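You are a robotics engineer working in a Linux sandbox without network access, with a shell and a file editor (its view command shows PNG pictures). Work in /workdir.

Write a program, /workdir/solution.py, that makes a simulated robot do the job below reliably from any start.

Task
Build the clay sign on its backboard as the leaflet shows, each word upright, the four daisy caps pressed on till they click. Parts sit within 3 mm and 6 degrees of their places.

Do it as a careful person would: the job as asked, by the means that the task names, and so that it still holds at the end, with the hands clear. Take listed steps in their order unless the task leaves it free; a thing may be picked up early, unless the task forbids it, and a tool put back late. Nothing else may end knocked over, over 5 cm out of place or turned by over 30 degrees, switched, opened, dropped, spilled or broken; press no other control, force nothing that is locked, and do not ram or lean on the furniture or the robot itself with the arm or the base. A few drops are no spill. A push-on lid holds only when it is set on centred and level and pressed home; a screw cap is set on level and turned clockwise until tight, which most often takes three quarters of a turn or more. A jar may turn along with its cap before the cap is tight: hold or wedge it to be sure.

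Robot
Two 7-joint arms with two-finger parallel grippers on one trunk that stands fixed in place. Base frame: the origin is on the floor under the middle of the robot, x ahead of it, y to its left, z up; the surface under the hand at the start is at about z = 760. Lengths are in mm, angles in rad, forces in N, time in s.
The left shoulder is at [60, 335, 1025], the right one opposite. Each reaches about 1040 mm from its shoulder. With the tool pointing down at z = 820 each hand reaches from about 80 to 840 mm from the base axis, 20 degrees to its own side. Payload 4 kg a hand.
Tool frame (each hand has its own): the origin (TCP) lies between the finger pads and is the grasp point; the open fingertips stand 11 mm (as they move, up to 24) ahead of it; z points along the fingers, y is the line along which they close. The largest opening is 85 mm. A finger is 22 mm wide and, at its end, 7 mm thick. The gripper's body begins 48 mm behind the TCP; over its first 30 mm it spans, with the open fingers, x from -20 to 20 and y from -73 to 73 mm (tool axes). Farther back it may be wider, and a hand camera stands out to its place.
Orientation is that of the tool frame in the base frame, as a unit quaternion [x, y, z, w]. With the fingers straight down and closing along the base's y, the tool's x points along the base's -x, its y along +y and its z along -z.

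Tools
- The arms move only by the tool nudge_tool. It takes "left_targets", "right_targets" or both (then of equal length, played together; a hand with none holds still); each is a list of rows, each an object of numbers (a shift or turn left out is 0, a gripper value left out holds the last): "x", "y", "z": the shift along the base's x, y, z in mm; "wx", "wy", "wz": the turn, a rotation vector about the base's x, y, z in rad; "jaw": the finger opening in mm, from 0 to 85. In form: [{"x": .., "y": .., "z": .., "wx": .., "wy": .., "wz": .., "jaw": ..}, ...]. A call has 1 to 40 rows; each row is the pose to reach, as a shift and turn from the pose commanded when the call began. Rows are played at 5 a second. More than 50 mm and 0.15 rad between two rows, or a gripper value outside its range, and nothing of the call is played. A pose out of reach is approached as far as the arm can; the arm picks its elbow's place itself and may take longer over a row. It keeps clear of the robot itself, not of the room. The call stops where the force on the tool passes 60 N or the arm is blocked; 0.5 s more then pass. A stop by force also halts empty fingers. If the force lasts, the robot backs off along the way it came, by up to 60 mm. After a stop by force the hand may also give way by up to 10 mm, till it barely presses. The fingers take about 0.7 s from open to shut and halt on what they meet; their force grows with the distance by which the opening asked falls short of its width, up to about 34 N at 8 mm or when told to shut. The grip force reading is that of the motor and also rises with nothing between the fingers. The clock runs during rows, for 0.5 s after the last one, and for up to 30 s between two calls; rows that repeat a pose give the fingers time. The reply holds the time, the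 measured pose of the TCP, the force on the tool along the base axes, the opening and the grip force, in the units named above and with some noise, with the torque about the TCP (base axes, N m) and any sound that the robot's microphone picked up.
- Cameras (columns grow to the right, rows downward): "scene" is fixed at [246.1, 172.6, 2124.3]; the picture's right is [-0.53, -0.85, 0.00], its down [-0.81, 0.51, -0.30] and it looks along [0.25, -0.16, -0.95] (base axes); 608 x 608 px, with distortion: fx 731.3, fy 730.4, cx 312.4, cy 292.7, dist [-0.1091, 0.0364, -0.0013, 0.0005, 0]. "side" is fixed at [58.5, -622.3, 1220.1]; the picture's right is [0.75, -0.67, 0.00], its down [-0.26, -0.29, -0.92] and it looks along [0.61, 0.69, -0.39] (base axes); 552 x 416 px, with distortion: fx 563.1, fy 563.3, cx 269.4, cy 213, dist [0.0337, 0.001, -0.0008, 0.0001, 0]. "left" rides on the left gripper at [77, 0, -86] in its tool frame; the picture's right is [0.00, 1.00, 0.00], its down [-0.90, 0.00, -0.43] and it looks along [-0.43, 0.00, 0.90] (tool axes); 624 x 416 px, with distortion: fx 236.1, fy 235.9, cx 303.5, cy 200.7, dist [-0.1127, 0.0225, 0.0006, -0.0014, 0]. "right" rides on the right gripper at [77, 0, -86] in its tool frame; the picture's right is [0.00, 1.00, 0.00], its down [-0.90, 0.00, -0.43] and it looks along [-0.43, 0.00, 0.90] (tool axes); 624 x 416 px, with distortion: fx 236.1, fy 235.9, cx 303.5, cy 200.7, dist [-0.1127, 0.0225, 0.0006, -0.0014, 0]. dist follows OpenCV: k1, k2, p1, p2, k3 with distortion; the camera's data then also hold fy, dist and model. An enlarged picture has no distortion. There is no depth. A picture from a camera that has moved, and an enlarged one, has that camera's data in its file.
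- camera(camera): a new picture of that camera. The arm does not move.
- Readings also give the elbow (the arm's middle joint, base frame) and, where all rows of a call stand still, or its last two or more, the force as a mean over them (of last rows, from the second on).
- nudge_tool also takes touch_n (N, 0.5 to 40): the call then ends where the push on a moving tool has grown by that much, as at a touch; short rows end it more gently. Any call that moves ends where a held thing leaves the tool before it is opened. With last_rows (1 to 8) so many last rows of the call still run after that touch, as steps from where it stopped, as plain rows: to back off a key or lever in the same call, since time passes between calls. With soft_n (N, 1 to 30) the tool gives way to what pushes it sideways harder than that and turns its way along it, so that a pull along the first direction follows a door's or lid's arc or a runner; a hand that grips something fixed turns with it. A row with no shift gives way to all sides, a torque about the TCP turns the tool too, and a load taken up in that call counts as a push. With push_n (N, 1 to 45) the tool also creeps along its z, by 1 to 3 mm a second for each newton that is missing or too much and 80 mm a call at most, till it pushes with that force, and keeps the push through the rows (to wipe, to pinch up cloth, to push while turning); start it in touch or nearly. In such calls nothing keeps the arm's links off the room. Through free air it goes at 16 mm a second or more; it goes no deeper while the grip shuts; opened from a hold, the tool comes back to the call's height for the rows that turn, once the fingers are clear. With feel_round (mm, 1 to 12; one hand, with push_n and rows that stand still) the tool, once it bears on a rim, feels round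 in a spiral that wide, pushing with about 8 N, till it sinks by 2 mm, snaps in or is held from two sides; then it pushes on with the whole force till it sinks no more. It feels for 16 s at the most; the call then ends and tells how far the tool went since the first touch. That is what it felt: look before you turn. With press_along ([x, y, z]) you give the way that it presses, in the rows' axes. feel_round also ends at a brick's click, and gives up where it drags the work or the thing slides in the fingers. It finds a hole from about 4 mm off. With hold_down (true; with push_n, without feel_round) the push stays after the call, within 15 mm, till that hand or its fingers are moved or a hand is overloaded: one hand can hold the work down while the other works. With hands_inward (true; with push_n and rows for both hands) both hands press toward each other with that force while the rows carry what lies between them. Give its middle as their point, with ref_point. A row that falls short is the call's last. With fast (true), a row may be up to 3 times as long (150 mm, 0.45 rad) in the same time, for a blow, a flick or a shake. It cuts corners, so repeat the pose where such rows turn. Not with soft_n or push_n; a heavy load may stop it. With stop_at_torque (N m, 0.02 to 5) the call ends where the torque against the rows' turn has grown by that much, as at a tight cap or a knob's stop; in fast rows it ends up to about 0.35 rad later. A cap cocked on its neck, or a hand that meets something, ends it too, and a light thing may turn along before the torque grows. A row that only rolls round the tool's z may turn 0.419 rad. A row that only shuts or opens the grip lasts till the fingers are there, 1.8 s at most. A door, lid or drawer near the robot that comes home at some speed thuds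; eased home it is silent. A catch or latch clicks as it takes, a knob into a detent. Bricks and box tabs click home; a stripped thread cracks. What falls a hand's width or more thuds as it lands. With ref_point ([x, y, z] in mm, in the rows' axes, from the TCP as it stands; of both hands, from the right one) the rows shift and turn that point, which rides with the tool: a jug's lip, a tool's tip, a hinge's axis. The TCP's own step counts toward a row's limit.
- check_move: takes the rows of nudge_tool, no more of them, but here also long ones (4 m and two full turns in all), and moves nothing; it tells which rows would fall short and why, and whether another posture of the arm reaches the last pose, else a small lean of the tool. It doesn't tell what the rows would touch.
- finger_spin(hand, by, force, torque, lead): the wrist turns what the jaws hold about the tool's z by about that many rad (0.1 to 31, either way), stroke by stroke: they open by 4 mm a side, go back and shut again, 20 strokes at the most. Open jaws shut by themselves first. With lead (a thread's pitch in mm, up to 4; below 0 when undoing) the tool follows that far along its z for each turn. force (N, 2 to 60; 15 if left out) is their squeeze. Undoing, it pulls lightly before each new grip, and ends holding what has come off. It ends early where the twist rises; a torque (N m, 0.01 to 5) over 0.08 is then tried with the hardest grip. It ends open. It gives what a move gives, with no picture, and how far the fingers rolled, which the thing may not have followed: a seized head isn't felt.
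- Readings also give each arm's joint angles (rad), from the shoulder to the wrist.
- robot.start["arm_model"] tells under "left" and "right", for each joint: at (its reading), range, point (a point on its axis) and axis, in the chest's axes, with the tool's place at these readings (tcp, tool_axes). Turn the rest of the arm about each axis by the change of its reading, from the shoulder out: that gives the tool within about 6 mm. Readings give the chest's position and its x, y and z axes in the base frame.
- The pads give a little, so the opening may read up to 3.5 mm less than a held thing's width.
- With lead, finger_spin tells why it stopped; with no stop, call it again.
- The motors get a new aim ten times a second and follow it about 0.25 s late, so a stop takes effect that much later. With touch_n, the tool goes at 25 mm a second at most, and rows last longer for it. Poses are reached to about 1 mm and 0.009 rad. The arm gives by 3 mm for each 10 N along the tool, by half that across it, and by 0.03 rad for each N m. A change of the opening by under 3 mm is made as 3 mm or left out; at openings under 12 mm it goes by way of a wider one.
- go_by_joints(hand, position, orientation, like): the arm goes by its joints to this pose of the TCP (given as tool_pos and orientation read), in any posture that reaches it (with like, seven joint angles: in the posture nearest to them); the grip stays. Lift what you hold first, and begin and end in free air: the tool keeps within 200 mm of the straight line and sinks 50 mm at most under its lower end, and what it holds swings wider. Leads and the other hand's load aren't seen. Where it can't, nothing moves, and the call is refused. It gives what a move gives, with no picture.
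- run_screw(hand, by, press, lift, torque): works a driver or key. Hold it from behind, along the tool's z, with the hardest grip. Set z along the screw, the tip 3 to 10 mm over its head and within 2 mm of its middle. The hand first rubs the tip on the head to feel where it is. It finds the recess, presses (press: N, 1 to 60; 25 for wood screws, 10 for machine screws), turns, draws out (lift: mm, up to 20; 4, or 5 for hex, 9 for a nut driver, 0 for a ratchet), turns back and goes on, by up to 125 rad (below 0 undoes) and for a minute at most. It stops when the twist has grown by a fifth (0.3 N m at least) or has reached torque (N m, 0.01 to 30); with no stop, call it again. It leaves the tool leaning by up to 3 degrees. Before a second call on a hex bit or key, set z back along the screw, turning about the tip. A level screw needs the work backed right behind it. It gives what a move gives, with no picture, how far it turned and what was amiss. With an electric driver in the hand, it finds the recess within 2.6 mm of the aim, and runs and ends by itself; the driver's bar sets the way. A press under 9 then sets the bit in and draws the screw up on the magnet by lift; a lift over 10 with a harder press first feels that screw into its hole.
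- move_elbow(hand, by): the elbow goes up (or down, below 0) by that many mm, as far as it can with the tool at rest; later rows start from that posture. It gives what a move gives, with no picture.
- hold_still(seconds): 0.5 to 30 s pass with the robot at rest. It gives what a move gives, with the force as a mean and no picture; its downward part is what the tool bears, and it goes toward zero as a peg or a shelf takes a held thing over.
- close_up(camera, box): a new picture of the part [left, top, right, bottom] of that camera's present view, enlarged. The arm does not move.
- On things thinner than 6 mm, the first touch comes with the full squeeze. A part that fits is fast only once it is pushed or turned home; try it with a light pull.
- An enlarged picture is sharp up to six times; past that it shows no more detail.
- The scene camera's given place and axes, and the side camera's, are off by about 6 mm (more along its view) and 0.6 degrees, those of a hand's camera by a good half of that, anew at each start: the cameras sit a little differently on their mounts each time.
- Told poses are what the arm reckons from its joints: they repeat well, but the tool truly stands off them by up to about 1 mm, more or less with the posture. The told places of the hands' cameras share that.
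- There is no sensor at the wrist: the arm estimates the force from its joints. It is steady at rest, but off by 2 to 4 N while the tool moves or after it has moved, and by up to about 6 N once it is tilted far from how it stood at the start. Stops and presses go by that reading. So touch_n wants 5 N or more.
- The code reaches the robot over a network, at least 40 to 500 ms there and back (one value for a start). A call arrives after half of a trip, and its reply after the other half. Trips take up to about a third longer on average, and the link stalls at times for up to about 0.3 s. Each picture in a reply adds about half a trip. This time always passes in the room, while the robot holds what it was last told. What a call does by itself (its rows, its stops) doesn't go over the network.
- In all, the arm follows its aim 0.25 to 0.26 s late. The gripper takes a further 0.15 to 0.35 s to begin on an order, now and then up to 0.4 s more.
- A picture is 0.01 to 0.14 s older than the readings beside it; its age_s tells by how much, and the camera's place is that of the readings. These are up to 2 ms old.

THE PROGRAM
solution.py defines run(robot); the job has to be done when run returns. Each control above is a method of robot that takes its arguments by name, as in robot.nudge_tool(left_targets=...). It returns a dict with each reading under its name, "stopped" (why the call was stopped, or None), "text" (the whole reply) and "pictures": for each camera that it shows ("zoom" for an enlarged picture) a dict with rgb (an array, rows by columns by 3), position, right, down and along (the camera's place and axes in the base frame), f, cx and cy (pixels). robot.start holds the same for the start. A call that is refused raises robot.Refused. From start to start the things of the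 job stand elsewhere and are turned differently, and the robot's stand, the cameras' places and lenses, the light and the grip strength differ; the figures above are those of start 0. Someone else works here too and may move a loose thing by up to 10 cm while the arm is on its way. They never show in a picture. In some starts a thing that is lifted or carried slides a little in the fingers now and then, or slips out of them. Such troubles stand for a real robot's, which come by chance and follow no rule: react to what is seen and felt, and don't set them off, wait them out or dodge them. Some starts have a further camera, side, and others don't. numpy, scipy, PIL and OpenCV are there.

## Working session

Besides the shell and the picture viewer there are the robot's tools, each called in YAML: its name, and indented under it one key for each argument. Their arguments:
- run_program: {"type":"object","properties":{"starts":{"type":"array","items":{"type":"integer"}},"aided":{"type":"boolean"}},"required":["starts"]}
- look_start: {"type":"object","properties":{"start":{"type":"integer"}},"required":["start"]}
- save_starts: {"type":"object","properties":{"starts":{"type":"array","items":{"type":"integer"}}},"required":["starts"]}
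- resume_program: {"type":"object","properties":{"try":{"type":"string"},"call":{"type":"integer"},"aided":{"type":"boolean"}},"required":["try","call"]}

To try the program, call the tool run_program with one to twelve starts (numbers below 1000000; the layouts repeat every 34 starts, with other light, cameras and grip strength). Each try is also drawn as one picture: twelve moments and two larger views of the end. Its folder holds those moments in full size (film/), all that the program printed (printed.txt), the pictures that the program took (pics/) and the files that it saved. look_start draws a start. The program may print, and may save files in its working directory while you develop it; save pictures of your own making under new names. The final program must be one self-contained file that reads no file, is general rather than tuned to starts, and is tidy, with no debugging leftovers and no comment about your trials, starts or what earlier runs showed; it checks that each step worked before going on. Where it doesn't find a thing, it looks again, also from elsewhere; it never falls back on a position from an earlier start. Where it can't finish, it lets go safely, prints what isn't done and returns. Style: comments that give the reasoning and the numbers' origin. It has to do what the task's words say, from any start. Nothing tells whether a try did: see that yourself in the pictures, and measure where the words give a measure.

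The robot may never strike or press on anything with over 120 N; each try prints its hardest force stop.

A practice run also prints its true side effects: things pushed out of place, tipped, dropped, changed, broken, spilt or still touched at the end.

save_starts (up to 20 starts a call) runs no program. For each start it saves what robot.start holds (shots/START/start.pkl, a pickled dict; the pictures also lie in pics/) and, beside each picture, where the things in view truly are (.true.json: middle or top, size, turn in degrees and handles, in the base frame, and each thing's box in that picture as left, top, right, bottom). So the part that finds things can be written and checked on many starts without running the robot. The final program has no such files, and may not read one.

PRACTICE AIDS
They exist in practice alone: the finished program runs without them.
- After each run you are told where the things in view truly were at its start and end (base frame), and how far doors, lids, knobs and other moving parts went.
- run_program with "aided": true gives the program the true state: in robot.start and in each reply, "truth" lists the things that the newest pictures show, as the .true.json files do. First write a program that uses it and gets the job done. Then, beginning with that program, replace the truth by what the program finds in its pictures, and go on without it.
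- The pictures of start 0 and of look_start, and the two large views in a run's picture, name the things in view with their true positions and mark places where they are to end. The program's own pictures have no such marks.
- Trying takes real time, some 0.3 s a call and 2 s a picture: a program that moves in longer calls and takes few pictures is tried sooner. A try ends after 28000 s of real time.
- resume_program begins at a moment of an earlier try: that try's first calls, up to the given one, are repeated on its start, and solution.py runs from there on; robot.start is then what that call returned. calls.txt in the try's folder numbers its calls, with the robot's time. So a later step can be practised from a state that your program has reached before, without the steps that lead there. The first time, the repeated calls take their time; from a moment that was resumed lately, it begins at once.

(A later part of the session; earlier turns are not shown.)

```bash
cd /workdir; cat dev/p5_scene.py dev/z_spy.py dev/lib.py dev/mont.py
```

```text
# ---------------------------------------------------------------------------------------------
# Finding things roughly, in pictures redrawn as seen from straight above
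# ---------------------------------------------------------------------------------------------

TABLE_Z = 760.0  # given by the task; touches correct it

# Colour casts differ between cameras, but a surface's channels less those of the work board's
# cover hardly do.  The colours below are such differences.
WOOD_COLOUR = np.array([0.09, 0.02, -0.11])


def level_grid(low, high, z, step):
    """Points of a level rectangle; rows run along the base's y, columns along its x."""
    x, y = np.meshgrid(np.arange(low[0], high[0], step), np.arange(low[1], high[1], step))
    return np.dstack([x, y, np.full_like(x, z)])


def from_above(view, grid, hidden_by=()):
    """The view's channels at the points of a grid, and which of the points it shows.

    A point is also left out where one of the solids shows just behind it.
    """
    shown = view.shows(grid, [PALM.moved(view.tool)], margin=4)
    behind = grid[shown] + 30 * unit(grid[shown] - view.eye)
    shown[shown] = ~np.any([np.zeros(len(behind), bool)]
                           + [solid.hides(view.eye, behind, 1.5) for solid in hidden_by], 0)
    return view.sample(view.channels, grid), shown


def ramp(values, low, high):
    return np.clip((values - low) / (high - low), 0, 1)


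def cover_colour(view, grid, percentile):
    """The channels of the work board's cover: the grid's bluest area, past the percentile."""
    channels, shown = from_above(view, grid)
    if shown.sum() < 30:
        return None
    blueness = cv2.blur(channels[..., 3], (5, 5))
    bluest = shown & (blueness >= np.percentile(blueness[shown], percentile))
    return np.median(channels[bluest], axis=0)


def like_cover(relative, step):
    return ramp(np.linalg.norm(relative[..., 1:], axis=-1), 0.09, 0.04)


def like_wood(relative, step):
    return (ramp(np.linalg.norm(relative[..., 1:] - WOOD_COLOUR, axis=-1), 0.09, 0.05)
            * ramp(relative[..., 0], 0.3, 0.15))


def like_paper(relative, step):
    return ramp(relative[..., 0], 0.1, 0.3) * ramp(relative[..., 2], 0.09, 0.05)


def like_terracotta(relative, step):
    return ramp(relative[..., 1], 0.19, 0.26)


def like_white_spot(relative, step):
    """Bright, colourless, richer in blue than the surroundings, and no wider than a cap."""
    blue = np.float32(relative[..., 0] - relative[..., 2] + relative[..., 3] / 2)
    window = np.ones((int(26 / step) | 1,) * 2, np.uint8)
    ground = cv2.morphologyEx(cv2.medianBlur(blue, 3), cv2.MORPH_OPEN, window)
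    return (ramp(blue - ground, 0.2, 0.4) * ramp(relative[..., 0], 0, 0.25)
            * ramp(np.abs(relative[..., 1] - 0.06), 0.12, 0.07))


def like_stroke(relative, step):
    """A thin dark line on a ground that is brighter than the cover."""
    brightness = np.float32(relative[..., 0])
    ground = cv2.morphologyEx(brightness, cv2.MORPH_CLOSE, np.ones((int(7 / step) | 1,) * 2))
    return ramp(ground - brightness, 0.1, 0.3) * ramp(ground, -0.2, 0)


def rectangle(half, band, open_top=False):
    """A pattern: where a rectangle's colour should be, and the band where it should not."""
    def masks(u, v):
        out = np.maximum(np.abs(u) - half[0], np.abs(v) - half[1])
        return out < 0, (out > band / 4) & (out < band) & ((v < half[1]) | (not open_top))
    return masks, np.hypot(*half[:2]) + band


def disc(radius, band):
    def masks(u, v):
        out = np.hypot(u, v) - radius
        return out < -1, (out > band / 3) & (out < band)
    return masks, radius + band


def word(tile):
    def masks(u, v):
        away = tile.stroke_distance(np.dstack([u, v]), tile.strokes) - tile.stroke_radius
        return away < 0, (away > 1.3) & (np.maximum(np.abs(u), np.abs(v)) < tile.half[0] - 2)
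    return masks, np.hypot(*tile.half[:2])


def match_pattern(views, likeness, pattern, grid, yaws, hidden_by=()):
    """For each point of the grid, how well the pattern fits there (up to 1) and at which yaw."""
    step, (masks, radius) = grid[0, 1, 0] - grid[0, 0, 0], pattern
    liking, shown = np.zeros((2,) + grid.shape[:2], np.float32)
    for view in views:
        channels, seen = from_above(view, grid, hidden_by)
        liking += seen * likeness(channels - view.cover, step)
        shown += seen
    liking, shown = liking / np.maximum(shown, 1), np.minimum(shown, 1)
    count = int(radius / step) + 1
    x, y = np.meshgrid(*[np.arange(-count, count + 1) * step] * 2)

    def under(mask):
        kernel = (mask / mask.sum()).astype(np.float32)
        return (cv2.filter2D(image, -1, kernel, borderType=cv2.BORDER_CONSTANT)
                for image in (liking, shown))

    scores = []
    for yaw in yaws:
        inside, outside = masks(x * np.cos(yaw) + y * np.sin(yaw),
                                y * np.cos(yaw) - x * np.sin(yaw))
        (found, seen), (stray, seen_round) = under(inside), under(outside)
        # A thing may be partly hidden; a hidden surrounding counts neither for nor against it.
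        scores.append(found / np.maximum(seen, 0.7)
                      - (stray + 0.15 * (1 - seen_round)) / (0.3 + 0.7 * seen_round))
    return np.max(scores, 0), np.asarray(yaws)[np.argmax(scores, 0)]


def peaks(grid, score, yaw, least, apart):
    """The score's peaks as (score, pose), best first, no two of them nearer than apart."""
    found = []
    while score.max() > least:
        spot = np.unravel_index(score.argmax(), score.shape)
        found.append((float(score[spot]), pose(grid[spot], turn(Z * yaw[spot]))))
        offset = apply(inverse(found[-1][1]), grid)[..., :2]
        score = np.where((np.abs(offset) < apart).all(-1), 0, score)
    return found


def best_match(views, likeness, pattern, grid, yaws, allowed=True):
    score, yaw = match_pattern(views, likeness, pattern, grid, yaws)
    found = peaks(grid, score * allowed, yaw, 0.25, np.inf)
    return found[0][1] if found else None


WIDE = (14, 10, 7, 5, 4)  # search ranges that allow for cameras not yet calibrated


def find_boards(views):
    """Rough poses of the work board and the backboard from wide views, or None."""
    half_turn = np.arange(0, 180, 3) * DEG
    grid = level_grid((200, -600), (1050, 600), TABLE_Z + 2 * MAT.half[2], 4.0)
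    for view in views:
        view.cover = cover_colour(view, grid, 92)
    mat = best_match(views, like_cover, rectangle(MAT.half, 22), grid, half_turn)
    if mat is None:
        return None
    mat, _ = fit(MAT, mat, views, WIDE, ON_ITS_LEVEL)
    if mat[0, 1] < 0:  # its y is to point away from the robot
        mat = mat @ pose(rotation=turn(Z * np.pi))
    on_mat = (np.abs(apply(inverse(mat), grid)[..., :2]) < MAT.half[:2]).all(-1)
    board = best_match(views, like_wood, rectangle(BACKBOARD.half, 22),
                       grid + Z * 2 * BACKBOARD.half[2], half_turn, on_mat)
    if board is None:
        return None
    return mat, with_hangers_up(views, fit(BACKBOARD, board, views, WIDE, ON_ITS_LEVEL)[0])


def with_hangers_up(views, board):
    """The backboard's pose, turned so that its y points to the brass hangers: the sign's top."""
    y = BACKBOARD.half[1] + BACKBOARD.HANGER_SIDE / 2
    evidence = 0.0
    for view, end, side in itertools.product(views, (-1, 1), (-1, 1)):
        spot = apply(board, 6 * spokes(8) + (end * BACKBOARD.HANGER_X, side * y, -9))
        beside = apply(board, 3 * spokes(8) + (end * (BACKBOARD.HANGER_X - 25), side * y, -9))
        if view.shows(np.vstack([spot, beside])).all():
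            blueness = view.sample(view.channels, np.array([beside, spot]))[..., 3].mean(1)
            evidence += side * np.clip(blueness[0] - blueness[1], 0, 0.15)
    return board if evidence >= 0 else board @ pose(rotation=turn(Z * np.pi))


def find_leaflet(views, mat):
    """The leaflet's pose, from the white band along its foot beyond the work board, or None."""
    middle, band = apply(mat, (0, MAT.half[1] + 60, -2 * MAT.half[2])), 20
    grid = level_grid(middle - 450, middle + 450, middle[2], 4.0)
    along, beyond = np.moveaxis(apply(inverse(mat), grid)[..., :2] - (0, MAT.half[1]), -1, 0)
    leaflet = best_match(views, like_paper, rectangle((LEAFLET.WIDTH / 2, band), 22, True), grid,
                         np.arctan2(mat[1, 0], mat[0, 0]) + np.arange(-16, 17, 2) * DEG,
                         (beyond > band) & (beyond < 130) & (np.abs(along) < 250))
    if leaflet is None:
        return None
    leaflet, score = fit(LEAFLET, leaflet @ pose(-Y * band), views, WIDE + COARSE, ON_ITS_LEVEL)
    return leaflet if score > 0.3 else None

# ---- dev harness: logs calls and keeps replies for offline replay
import pickle as _pickle, time as _time, traceback as _tb
_job_run = run
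_benches = []
_init = Bench.__init__
def _registering(self, robot):
    _init(self, robot); _benches.append(self)
Bench.__init__ = _registering
class _Spy:
    def __init__(s, robot):
        s._r = robot; s.start = robot.start; s.Refused = robot.Refused
        s.log = open('log.txt', 'w'); s.out = open('replies.pkl', 'wb'); s.n = 0
        _pickle.dump(('start', {}, robot.start), s.out)
    def __getattr__(s, name):
        def call(**k):
            s.n += 1
            brief = {a: ((len(v), {q: round(w, 3) for q, w in v[-1].items()}) if a.endswith('_targets') else v) for a, v in k.items()}
            s.log.write('#%d %s %s\n' % (s.n, name, brief))
            try:
                r = getattr(s._r, name)(**k)
            except s.Refused as e:
                s.log.write('   REFUSED %s\n' % e); s.log.flush(); _pickle.dump((name, k, str(e)), s.out); raise
            if name == 'close_up' and _benches:
                b = _benches[-1]
                k = dict(k, state=dict(mat=b.mat, board=b.board, leaflet=b.leaflet, corr={a.name: a.correction for a in b.arms}, cover={a.name: a.cover for a in b.arms},
                                       filled=[x.filled for x in b.seats], parts=[(p.model.name, p.place, p.doubt) for p in b.parts]))
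            _pickle.dump((name, k, r), s.out); s.out.flush()
            if name not in ('close_up', 'camera'):
                hand = k.get('hand') or ('left' if 'left_targets' in k else 'right')
                lines = [l for l in r['text'].split('\n') if not l.startswith(('left_', 'right_', 'chest', 'truth', 'left joints', 'right joints'))]
                s.log.write('   %s | %s\n' % (' '.join('%s' % r.get(hand + '_' + q) for q in ('tool_pos', 'contact_force', 'moment', 'finger_gap', 'gripper_force', 'joint angles')), ' / '.join(lines)))
            s.log.flush()
            return r
        return call
def run(robot):
    np.set_printoptions(precision=2, suppress=True, linewidth=200)
    spy = _Spy(robot)
    import builtins
    def note(*a):
        spy.log.write('>> ' + ' '.join('%.2f' % x if isinstance(x, (float, np.floating)) else str(x) for x in a) + '\n'); spy.log.flush()
    builtins.NOTE = note
    _job_run(spy)
import glob,os,pickle,json
_d=os.path.dirname(os.path.abspath(__file__))
for _f in sorted(glob.glob(_d+'/p[0-9]*.py')): exec(compile(open(_f).read(),_f,'exec'))
np.set_printoptions(precision=2,suppress=True,linewidth=200)
def draw(view,items,scale=1,crop=None,size=None):
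    im=view.rgb[:,:,::-1].astype(np.uint8).copy()
    o=np.zeros(2)
    if crop is not None:
        c=view.project(np.array(crop[0],float)); r=crop[1]*view.focal[0]/((crop[0]-view.eye)@view.camera[:3,2])
        scale=size/(2*r); o=c-r
        im=cv2.warpAffine(im,np.array([[scale,0,-o[0]*scale],[0,scale,-o[1]*scale]]),(size,size),flags=cv2.INTER_CUBIC)
    elif scale!=1: im=cv2.warpAffine(im,np.array([[scale,0,0],[0,scale,0.]]),tuple(int(v*scale) for v in view.size),flags=cv2.INTER_CUBIC)
    for m,T in items:
        rows=m.seen((view.eye-T[:3,3])@T[:3,:3]); P=apply(T,rows[:,:3]); ok=view.shows(P)
        for p in (view.project(P[ok])-o)*scale: cv2.circle(im,(int(p[0]*16),int(p[1]*16)),14,(255,0,255),-1,cv2.LINE_AA,4)
    return im
def load(path):
    d=pickle.load(open(path,'rb')); groups={}
    for s in d['shots']:
        v=View(s,s['tool'],s['gap'],d['corr'][s['hand']]); v.hand=s['hand']
        mat=d['mat']; corners = apply(mat, [-MAT.half * (1, 1, 0), MAT.half * (1, 1, 0)])
        v.cover=cover_colour(v,level_grid(corners.min(0) + 8, corners.max(0) - 8, mat[2, 3], 3.0),60)
        groups.setdefault(s['tag'],[]).append(v)
    d['groups']=groups; d['T']={(t['name'],tuple(t['centre'])):t for t in d['truth']}
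    return d
def sets(): return sorted(glob.glob('/workdir/runs/00[6-9]*/shots.pkl'))
def grid_image(ims,cols,out):
    ims=list(ims)
    while len(ims)%cols: ims.append(np.zeros_like(ims[0]))
    cv2.imwrite(out,np.vstack([np.hstack(ims[i:i+cols]) for i in range(0,len(ims),cols)]))
def replies(run):
    f=open(f'/workdir/runs/{run}/replies.pkl','rb'); out=[]
    try:
        while 1: out.append(pickle.load(f))
    except (EOFError,pickle.UnpicklingError): return out
MODELS={m.name:m for m in [LONG_STRIP,SHORT_STRIP,CAP]+TILES}
class Rec:
    """A recorded try; view(n) is the picture of call n, bench(n) the state then."""
    def __init__(s,run):
        s.R=replies(run); s.start=s.R[0][2]; s.state0=None
        if not any('state' in k for n,k,r in s.R):
            class Fake:
                start=s.start; Refused=KeyError; i=0
                def __getattr__(f,name):
                    def call(**k):
                        Fake.i+=1; r=s.R[Fake.i][2]
                        if isinstance(r,str): raise KeyError(r)
                        return r
                    return call
            b=Bench(Fake()); b.set_up()
            s.state0=dict(mat=b.mat,board=b.board,leaflet=b.leaflet,corr={a.name:a.correction for a in b.arms},cover={a.name:a.cover for a in b.arms},filled=[0]*13,parts=[(p.model.name,p.place,p.doubt) for p in b.parts])
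    def bench(s,n):
        b=Bench(s); st=s.state0 or next(k['state'] for _,k,_ in s.R[n:] if 'state' in k)
        b.mat,b.board,b.leaflet=st['mat'],st['board'],st['leaflet']
        for a in b.arms: a.correction=st['corr'][a.name]; a.cover=st['cover'][a.name]
        for x,f in zip(b.seats,st['filled']): x.filled=f
        b.parts=[Part(MODELS[m],p,d) for m,p,d in st['parts']]
        for _,k,r in s.R[1:n+1]:
            if isinstance(r,dict): b.arms[0].readings.update({q:w for q,w in r.items() if q!='pictures'})
        for a in b.arms: a.aim=a.tool
        return b
    def view(s,n):
        b=s.bench(n); _,k,r=s.R[n]; a=b.arms[k['camera']=='right']
        a.look=lambda pts: View(r['pictures']['zoom'],a.tool,a.gap,a.correction)
        return b.look(a,None)
import builtins; builtins.NOTE=print
import sys,cv2,numpy as np
def mont(files,out,cols,w=520,rot=False,label=True):
    ims=[]
    for f in files:
        i=cv2.imread(f) if isinstance(f,str) else f
        if rot: i=np.ascontiguousarray(i[::-1,::-1])
        h=int(w*2/3); s=min(w/i.shape[1],h/i.shape[0]); i=cv2.resize(i,None,fx=s,fy=s,interpolation=cv2.INTER_AREA if s<1 else cv2.INTER_CUBIC)
        c=np.zeros((h,w,3),np.uint8); c[:i.shape[0],:i.shape[1]]=i[:h,:w]
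        if label and isinstance(f,str): cv2.putText(c,f.split('/')[-1][:-4],(3,14),0,.5,(0,255,255),1)
        ims.append(c)
    while len(ims)%cols: ims.append(np.zeros_like(ims[0]))
    cv2.imwrite(out,np.vstack([np.hstack(ims[i:i+cols]) for i in range(0,len(ims),cols)]))
if __name__=='__main__':
    mont(sys.argv[4:],sys.argv[1],int(sys.argv[2]),abs(int(sys.argv[3])),rot=int(sys.argv[3])<0)
```

```bash
cd /workdir; grep -n '^>>' runs/011_start2/log.txt | cut -c1-220 | head -210
```

```text
25:>> lower left left 9.65 stopped in row 11 (left hand): the force on the tool changed by as much as was asked; the commanded pose now lies on the row's line, as far along as the tool got [1.2 0.7 2.8]
32:>> calibrated [-1.92 -1.87 -6.83] [ 0.18 -0.07  0.03] [579.8   60.33 780.59] [0.91 0.91 0.9  0.9  0.82 0.88]
55:>> lower right left 10.13 stopped in row 11 (right hand): the force on the tool changed by as much as was asked; the commanded pose now lies on the row's line, as far along as the tool got [-0.2 -1.1  0.1]
62:>> calibrated [1.12 1.41 0.4 ] [ 0.01 -0.11 -0.05] [579.94  59.73 780.59] [0.92 0.92 0.91 0.89 0.82 0.91]
63:>> parts False lon[739.  54. 773.] lon[691.  57. 773.] two[712. 250. 777.] thr[491. 246. 777.] one[655. 375. 768.] sho[ 655. -245.  764.] sho[476.  32. 773.] sho[ 580. -240.  773.] sho[ 550. -142.  773.] dai[ 482. -19
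75:>> inspect long frame strip [691.03  56.92 773.08] 0.98 (array([692.65,  60.17, 773.05]), array([-0., -0.,  1.]))
76:>> PLAN long frame strip left pitch 0.00 lean 0.16 [-7.    0.   22.34] depth 6.80 lower long strip cost 0.32
80:>> pre-grasp 0.99 [ 0.16 -0.13  0.02]
85:>> lower left left -0.38 None [0.6 1.7 2.7]
88:>> gripped 14.10 14 [0.8 1.6 1.7]
92:>> sight 0.92 [-0.38 -0.03 -0.03 -0.    0.03 -0.04] 0.93 [-0.42 -0.04 -0.53 -0.01 -0.17 -0.05]
93:>> board 0.91 0.91 [-0.02  0.52  0.01 -0.08] [ 0.03  0.55 -0.11]
100:>> lower left left -0.12 None [0.6 0.5 3.3]
101:>> line-up [0.28 0.41]
104:>> lower left left 0.08 None [0.3 1.3 2.8]
115:>> board 0.91 0.91 [-0.07  0.52 -0.01 -0.07] [-0.07  0.55 -0.07]
116:>> seated lower long strip 0.99 [ 0.39 -0.13  0.24] 0.09
126:>> inspect long frame strip [739.03  53.92 773.08] 0.89 (array([740.68,  54.95, 772.75]), array([-0.02, -0.  ,  1.  ]))
127:>> PLAN long frame strip left pitch 0.00 lean 4.99 [-7.    0.   22.34] depth 6.80 upper long strip cost 2.04
131:>> pre-grasp 0.02 [ 0.01  0.   -0.  ]
132:>> SETBACK the long frame strip has been moved
149:>> board 0.81 0.85 [-0.03  0.42 -0.4  -0.06] [-0.06  0.37 -0.04]
150:>> parts False lon[714.   6. 773.] two[712. 250. 777.] thr[490. 245. 777.] one[655. 375. 768.] sho[ 656. -246.  764.] sho[ 584. -245.  764.] sho[474.  32. 773.] sho[ 550. -141.  773.] dai[ 481. -191.  774.] dai[ 755.
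162:>> inspect long frame strip [714.15   6.08 773.08] 0.95 (array([713.39,   6.19, 773.15]), array([ 0.01, -0.  ,  1.  ]))
163:>> PLAN long frame strip left pitch 7.00 lean 7.72 [-7.    0.   22.34] depth 5.73 upper long strip cost 2.01
167:>> pre-grasp 0.99 [ 0.25 -0.07  0.01]
172:>> lower left left -0.42 None [0.  1.  1.5]
175:>> gripped 14.10 14 [0.2 0.9 2.2]
179:>> sight 0.95 [-0.58  0.14 -0.   -0.07 -0.14  0.39] 0.95 [-0.49  0.08 -0.59 -0.09 -0.54  0.42]
180:>> board 0.90 0.90 [-0.03  0.66  0.07 -0.02] [-0.06  0.67 -0.02]
187:>> lower left left -0.10 None [0.2 0.8 3.5]
188:>> line-up [0.6  0.51]
191:>> lower left left 1.00 None [0.8 0.1 4. ]
202:>> board 0.85 0.85 [-0.13  0.42 -0.01 -0.02] [-0.13  0.42 -0.02]
203:>> seated upper long strip 0.99 [ 0.07 -0.53  0.09] 0.05
215:>> inspect short frame strip [ 656.47 -246.11  764.08] 0.96 (array([ 654.82, -244.07,  769.92]), array([-0.01, -0.41,  0.91]))
216:>> PLAN short frame strip right pitch -7.00 lean 18.97 [ 0.    0.   22.34] depth 6.57 short strip 2 cost 1.12
220:>> pre-grasp 0.96 [-0.15  0.42  0.01]
225:>> lower right left -0.43 None [ 0.3  0.6 -0.6]
228:>> gripped 14.10 14 [ 0.1  0.6 -0.4]
234:>> sight 0.99 [-0.73  0.06  0.2   0.27 -0.22 -0.14] 0.99 [-1.11  0.05  0.72  0.29 -0.56 -0.14]
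235:>> board 0.87 0.86 [ 0.97  0.18 -0.31  0.  ] [0.87 0.14 0.02]
242:>> lower right left 0.35 None [1.  1.1 1.2]
243:>> line-up [0.41 0.42]
246:>> lower right left 0.25 None [1.2 0.7 0.6]
257:>> board 0.85 0.81 [-0.08  0.11 -0.45 -0.08] [-0.13  0.02 -0.19]
258:>> seated short strip 2 0.87 [0.39 0.34 0.2 ] 0.10
268:>> inspect short frame strip [ 584.01 -245.27  764.08] 0.95 (array([ 581.31, -243.08,  771.13]), array([-0.01, -0.3 ,  0.95]))
269:>> PLAN short frame strip right pitch 0.00 lean 17.63 [ 0.    0.   22.34] depth 6.50 short strip 3 cost 0.60
273:>> pre-grasp 0.99 [ 0.12  0.49 -0.02]
278:>> lower right left -0.42 None [ 0.9  1.  -0.6]
281:>> gripped 14.10 14 [ 1.   1.  -1.1]
285:>> sight 0.98 [-0.96 -0.11 -0.27  0.31 -0.68  0.09] 0.98 [-0.88 -0.11 -0.39  0.3  -0.65  0.09]
286:>> board 0.89 0.79 [ 0.6  -0.07 -0.28  0.03] [ 1.39 -0.01 -0.4 ]
293:>> lower right left 0.46 None [1.1 0.2 0.1]
294:>> line-up [0.45 0.46]
297:>> lower right left 0.26 None [1.1 0.4 1.6]
308:>> board 0.73 0.69 [ 0.01  0.02 -0.45  0.01] [ 0.23  0.24 -0.09]
309:>> seated short strip 3 0.90 [ 0.4  -0.4   0.08] 0.33
321:>> inspect short frame strip [473.95  31.88 773.08] 0.97 (array([475.51,  31.38, 773.07]), array([-0., -0.,  1.]))
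322:>> PLAN short frame strip left pitch 0.00 lean 0.10 [ 0.    0.   22.34] depth 6.50 short strip 1 cost 0.06
326:>> pre-grasp 0.98 [ 0.52  0.14 -0.01]
331:>> lower left left 0.29 None [-0.4  1.2  2.1]
334:>> gripped 14.10 14 [-0.1  1.1  2.3]
338:>> sight 0.96 [0.62 0.1  0.05 0.02 0.16 0.08] 0.96 [ 0.63  0.1   0.02 -0.    0.18  0.09]
339:>> board 0.90 0.68 [-0.21  0.12 -0.19  0.09] [-2.11  0.49 -0.71]
346:>> lower left left -0.17 None [1.4 0.  3.2]
347:>> line-up [1.04 1.06]
350:>> line-up [0.28 0.29]
353:>> lower left left 0.13 None [ 0.6 -0.1  1.3]
364:>> board 0.91 0.91 [-0.23  0.4  -0.12  0.04] [-0.21  0.4   0.06]
365:>> seated short strip 1 0.99 [-0.37  0.53  0.03] 0.08
377:>> inspect short frame strip [ 549.89 -141.33  773.08] 0.97 (array([ 550.87, -142.34,  772.57]), array([0.  , 0.01, 1.  ]))
378:>> PLAN short frame strip right pitch 0.00 lean 0.40 [ 0.    0.   22.34] depth 6.50 short strip 4 cost 0.13
382:>> pre-grasp 0.98 [-0.27  0.11  0.02]
387:>> lower right left -0.21 None [ 0.5 -0.4  0.5]
390:>> gripped 14.10 14 [ 0.6 -0.5  1. ]
394:>> sight 0.94 [ 0.08 -0.21 -0.14  0.04 -0.32  0.  ] 0.94 [ 0.12 -0.21 -0.2  -0.   -0.32 -0.02]
395:>> board 0.75 0.68 [ 0.07  0.48 -0.11 -0.09] [-1.38  0.15  0.49]
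402:>> lower right left 0.25 None [ 0.5  0.2 -0.6]
403:>> line-up [1.01 1.06]
406:>> line-up [0.43 0.39]
409:>> lower right left 0.15 None [ 1.2 -0.5  1.7]
420:>> board 0.92 0.91 [-0.04  0.08 -0.13 -0.02] [-0.    0.08 -0.04]
421:>> seated short strip 4 0.94 [-0.24  0.08  0.23] 0.47
433:>> inspect one-tree tile [655.4  374.7  767.58] 0.91 (array([653.07, 369.09, 774.1 ]), array([0.01, 0.21, 0.98]))
434:>> PLAN one-tree tile left pitch 0.00 lean 12.02 [ 0.    0.   21.15] depth 6.68 one-tree tile cost 0.72
438:>> pre-grasp 0.96 [ 0.31 -0.4  -0.1 ]
443:>> lower left left -0.29 None [0.8 0.4 2.4]
446:>> gripped 55.00 55 [ 0.4 -0.2  2.2]
452:>> sight 0.96 [-0.74  0.05  0.04 -0.35 -0.64  0.13] 0.96 [-0.74  0.04  0.04 -0.33 -0.67  0.13]
453:>> board 0.94 0.49 [-0.    0.   -0.23 -0.03] [-0.01 20.94 -0.02]
460:>> lower left left -0.02 None [0.6 0.4 1.5]
461:>> line-up [0.76 0.71]
464:>> line-up [0.46 0.47]
467:>> lower left left 0.08 None [-0.6  0.4  0. ]
478:>> board 0.85 0.83 [-0.27  0.8  -0.38 -0.1 ] [-0.37  0.65 -0.19]
479:>> seated one-tree tile 0.95 [ 0.05 -0.78  0.05] 0.53
489:>> inspect two-tree tile [711.81 249.77 776.58] 0.98 (array([711.56, 249.85, 776.71]), array([-0., -0.,  1.]))
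490:>> PLAN two-tree tile left pitch 0.00 lean 0.27 [ 0.    0.   21.15] depth 6.68 two-tree tile cost 0.68
494:>> pre-grasp 0.97 [ 0.07 -0.04  0.01]
499:>> lower left left -0.26 None [-0.1  0.4  2.2]
502:>> gripped 55.70 55 [-0.5  1.1  1.5]
506:>> sight 0.97 [-0.08 -0.38  0.37  0.11 -0.37 -0.15] 0.97 [-0.14 -0.38  0.45  0.11 -0.41 -0.14]
507:>> board 0.93 0.63 [-0.44  0.39 -0.19 -0.  ] [-1.87  0.19 -0.02]
514:>> lower left left 0.05 None [-0.2  0.   1.5]
515:>> line-up [0.8  0.73]
518:>> line-up [0.2  0.17]
521:>> lower left left -0.15 None [1.  0.2 0.7]
532:>> board 0.90 0.90 [-0.46  0.47 -0.07  0.  ] [-0.46  0.5   0.  ]
533:>> seated two-tree tile 0.97 [-0.08 -0.1   0.29] 0.26
543:>> inspect three-tree tile [490.38 245.41 776.58] 0.96 (array([490.59, 246.02, 776.54]), array([ 0., -0.,  1.]))
544:>> PLAN three-tree tile left pitch 0.00 lean 0.25 [ 0.    0.   21.15] depth 6.68 three-tree tile cost 0.68
548:>> pre-grasp 0.97 [-0.04  0.33 -0.02]
553:>> lower left left -0.19 None [0.4 0.8 1.9]
556:>> gripped 55.00 55 [ 0.1 -0.4  1.5]
560:>> sight 0.98 [-0.27  0.23 -0.41 -0.07 -0.03  0.2 ] 0.98 [-0.23  0.23 -0.46 -0.07  0.    0.19]
561:>> board 0.81 0.73 [-0.23  0.82 -0.01 -0.05] [-0.22  1.18 -0.05]
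568:>> lower left left 0.13 None [0.4 0.1 1.1]
569:>> line-up [0.4  0.69]
572:>> lower left left 0.33 None [0.8 0.4 1.1]
583:>> board 0.78 0.81 [-0.32  0.39 -0.17  0.06] [-0.42  0.43  0.13]
584:>> seated three-tree tile 0.93 [-0.37  0.22  0.12] 0.74
596:>> inspect daisy cap [ 480.91 -191.21  774.23] 0.98 (array([ 481.04, -190.2 ,  774.26]), array([-0.,  0.,  1.]))
597:>> PLAN daisy cap right pitch 0.00 lean 0.04 [ 0.    0.   22.27] depth 8.00 lower right cap cost 0.00
601:>> pre-grasp 0.98 [-0.47  0.15 -0.01]
606:>> lower right left -0.23 None [ 2.1  0.5 -0.4]
609:>> gripped 17.90 18 [ 2.3  0.1 -0.2]
613:>> sight 0.83 [ 0.29  0.14 -0.07  0.28  0.24  0.  ] 0.84 [ 0.4   0.14 -0.2   0.3   0.38 -0.  ]
614:>> board 0.91 0.55 [-0.01 -0.16 -0.01  0.01] [ 7.05 -0.11  0.02]
621:>> lower right left -0.10 None [0.  1.5 1.3]
622:>> line-up [0.28 0.35]
625:>> lower right left 1.60 None [0.  0.5 2.5]
636:>> lower right left 4.59 stopped in row 8 (right hand): the force on the tool changed by as much as was asked; the commanded pose now lies on the row's line, as far along as the tool got [0.6 0.8 1.2]
639:>> press 15 1.09 [-3.1 -1.9 15.1] 
642:>> press 25 0.19 [-6.  -3.7 24.5] snap
654:>> inspect daisy cap [ 754.82 -120.15  774.23] 0.97 (array([ 753.99, -120.21,  773.86]), array([ 0.  , -0.01,  1.  ]))
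655:>> PLAN daisy cap right pitch 7.00 lean 7.12 [ 0.    0.   22.27] depth 8.00 upper right cap cost 0.48
659:>> pre-grasp 0.99 [-0.12 -0.2  -0.01]
664:>> lower right left 0.14 None [ 0.7 -0.6  1.7]
667:>> gripped 17.90 18 [ 0.7 -0.7  1.8]
671:>> sight 0.76 [-0.36  0.4   0.02 -0.03  0.14 -0.  ] 0.76 [-1.39  0.39  1.83 -0.    1.38  0.  ]
672:>> board 0.96 0.96 [ 0.83  0.41 -0.16  0.15] [0.63 0.51 0.28]
679:>> lower right left 0.34 None [1.5 0.9 1.5]
680:>> line-up [0.7  0.53]
683:>> line-up [0.31 0.22]
686:>> lower right left 1.04 None [ 0.7 -0.5  3.8]
697:>> lower right left 4.75 None [ 1.4 -0.8  5.8]
700:>> press 15 1.45 [-1.5 -2.5 14.5] 
703:>> press 25 0.25 [-4.5 -4.2 24.8] snap
715:>> inspect daisy cap [ 757.42 -230.65  774.23] 0.95 (array([ 757.03, -230.33,  774.02]), array([-0.01,  0.01,  1.  ]))
716:>> PLAN daisy cap right pitch 7.00 lean 7.55 [ 0.    0.   22.27] depth 8.00 lower left cap cost 0.54
720:>> pre-grasp 0.98 [-0.25  0.1  -0.04]
725:>> lower right left 0.60 None [1.8 0.4 0.2]
728:>> gripped 17.90 18 [1.9 0.4 0.2]
732:>> sight 0.69 [-0.    0.09  0.08  0.22 -0.18  0.03] 0.69 [-0.51  0.07  0.94  0.22  0.23  0.03]
733:>> board 0.81 0.83 [ 1.45  0.79 -0.04  0.01] [1.8  0.88 0.19]
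740:>> lower right left 0.45 None [ 1.5  0.  -0.3]
741:>> line-up [0.83 0.93]
744:>> line-up [0.65 0.69]
747:>> lower right left 0.75 None [ 1.1 -0.7  2.3]
758:>> lower left left 3.12 None [-1.7  2.1  6.7]
761:>> press 15 -0.08 [-4.8  3.3 15.9] 
764:>> press 25 -0.08 [-7.5  4.4 24.6] 
767:>> press 35 -0.18 [-8.5  5.4 34.4] 
770:>> press 45 -0.08 [-11.2   6.6  44.8] 
773:>> press None -0.28 [-13.1   7.3  50.2] 
776:>> SETBACK the lower left cap is not home
793:>> board 0.70 0.72 [ 2.49  0.07 -0.07 -0.09] [ 2.69  0.04 -0.15]
794:>> parts False dai[680. -87. 774.]
821:>> parts True dai[544. 169. 803.] dai[681. -88. 774.]
831:>> inspect daisy cap [544.08 169.01 803.23] 0.97 (array([547.01, 167.32, 795.55]), array([0., 0., 1.]))
832:>> PLAN daisy cap left pitch 0.00 lean 0.19 [ 0.    0.   22.27] depth 8.00 lower left cap cost 0.00
836:>> pre-grasp 0.94 [-0.49 -0.24  0.02]
841:>> lower left left -0.62 None [ 1.2 -0.9  3.2]
844:>> gripped 17.60 18 [0.2 0.1 2. ]
848:>> sight 0.80 [ 0.49  0.03  0.2   0.58 -3.24 -0.  ] 0.88 [ 0.52  0.02 -0.5   0.67 -7.26  0.08]
849:>> board 0.19 0.28 [-0.26  1.32 -0.01  0.14] [ 2.43 12.62  2.26]
856:>> lower left left 0.84 None [ 0.2  3.  -0.7]
861:>> SETBACK the backboard is not where it was
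878:>> board 0.59 0.72 [ 1.75  0.64 -0.03 -0.34] [ 2.11  0.84 -0.76]
879:>> parts False dai[681. -87. 774.]
906:>> parts True dai[545. 169. 795.] dai[682. -88. 774.]
916:>> inspect daisy cap [545.45 169.22 795.24] 0.97 (array([547.4 , 168.55, 795.75]), array([ 0.01, -0.01,  1.  ]))
917:>> PLAN daisy cap left pitch 0.00 lean 0.54 [ 0.    0.   22.27] depth 8.00 lower left cap cost 0.00
921:>> pre-grasp 0.94 [-0.38 -0.41 -0.01]
926:>> lower left left 0.18 None [-0.1 -0.7  3. ]
929:>> gripped 17.30 18 [-0.3 -0.9  2.3]
933:>> sight 0.80 [ 0.2   0.24  0.26  0.36 -2.96 -0.  ] 0.87 [-0.22  0.17  0.28  0.57 -6.55  0.07]
934:>> board 0.23 0.30 [-0.27  1.24  0.01  0.17] [ 1.99 12.23  2.01]
941:>> lower left left 0.75 None [ 0.4  3.9 -1.6]
946:>> SETBACK the backboard is not where it was
963:>> board 0.76 0.76 [-0.26  0.86 -0.11 -0.23] [-0.28  0.98 -0.28]
964:>> parts False dai[681. -88. 774.]
991:>> parts True dai[546. 170. 798.] dai[681. -86. 774.]
1001:>> inspect daisy cap [546.36 170.35 798.23] 0.98 (array([547.71, 169.55, 795.44]), array([ 0., -0.,  1.]))
1002:>> PLAN daisy cap left pitch 0.00 lean 0.30 [ 0.    0.   22.27] depth 8.00 lower left cap cost 0.00
1006:>> pre-grasp 0.95 [-0.61 -0.41  0.02]
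1011:>> lower left left 0.29 None [ 0.3 -0.7  2.5]
1014:>> gripped 17.90 18 [-0.9 -1.2  2.5]
1018:>> sight 0.79 [ 0.19  0.16  0.27  0.25 -3.41 -0.01] 0.86 [-0.35  0.16  0.53  0.28 -7.12  0.04]
1019:>> board 0.19 0.30 [-0.26  0.75  0.02  0.1 ] [ 1.68 11.97  2.07]
1026:>> lower left left 0.24 None [-1.3  1.4  0.1]
1031:>> SETBACK the backboard is not where it was
1048:>> board 0.74 0.74 [-0.44  1.4  -0.14 -0.26] [-0.46  1.48 -0.32]
1049:>> parts False dai[680. -87. 774.]
1076:>> parts True dai[547. 171. 796.] dai[681. -86. 774.]
1086:>> inspect daisy cap [547.2  170.72 796.23] 0.97 (array([547.63, 170.02, 795.3 ]), array([ 0.01, -0.  ,  1.  ]))
1087:>> PLAN daisy cap left pitch 0.00 lean 0.40 [ 0.    0.   22.27] depth 8.00 lower left cap cost 0.00
1091:>> pre-grasp 0.95 [-0.41  0.11  0.05]
```

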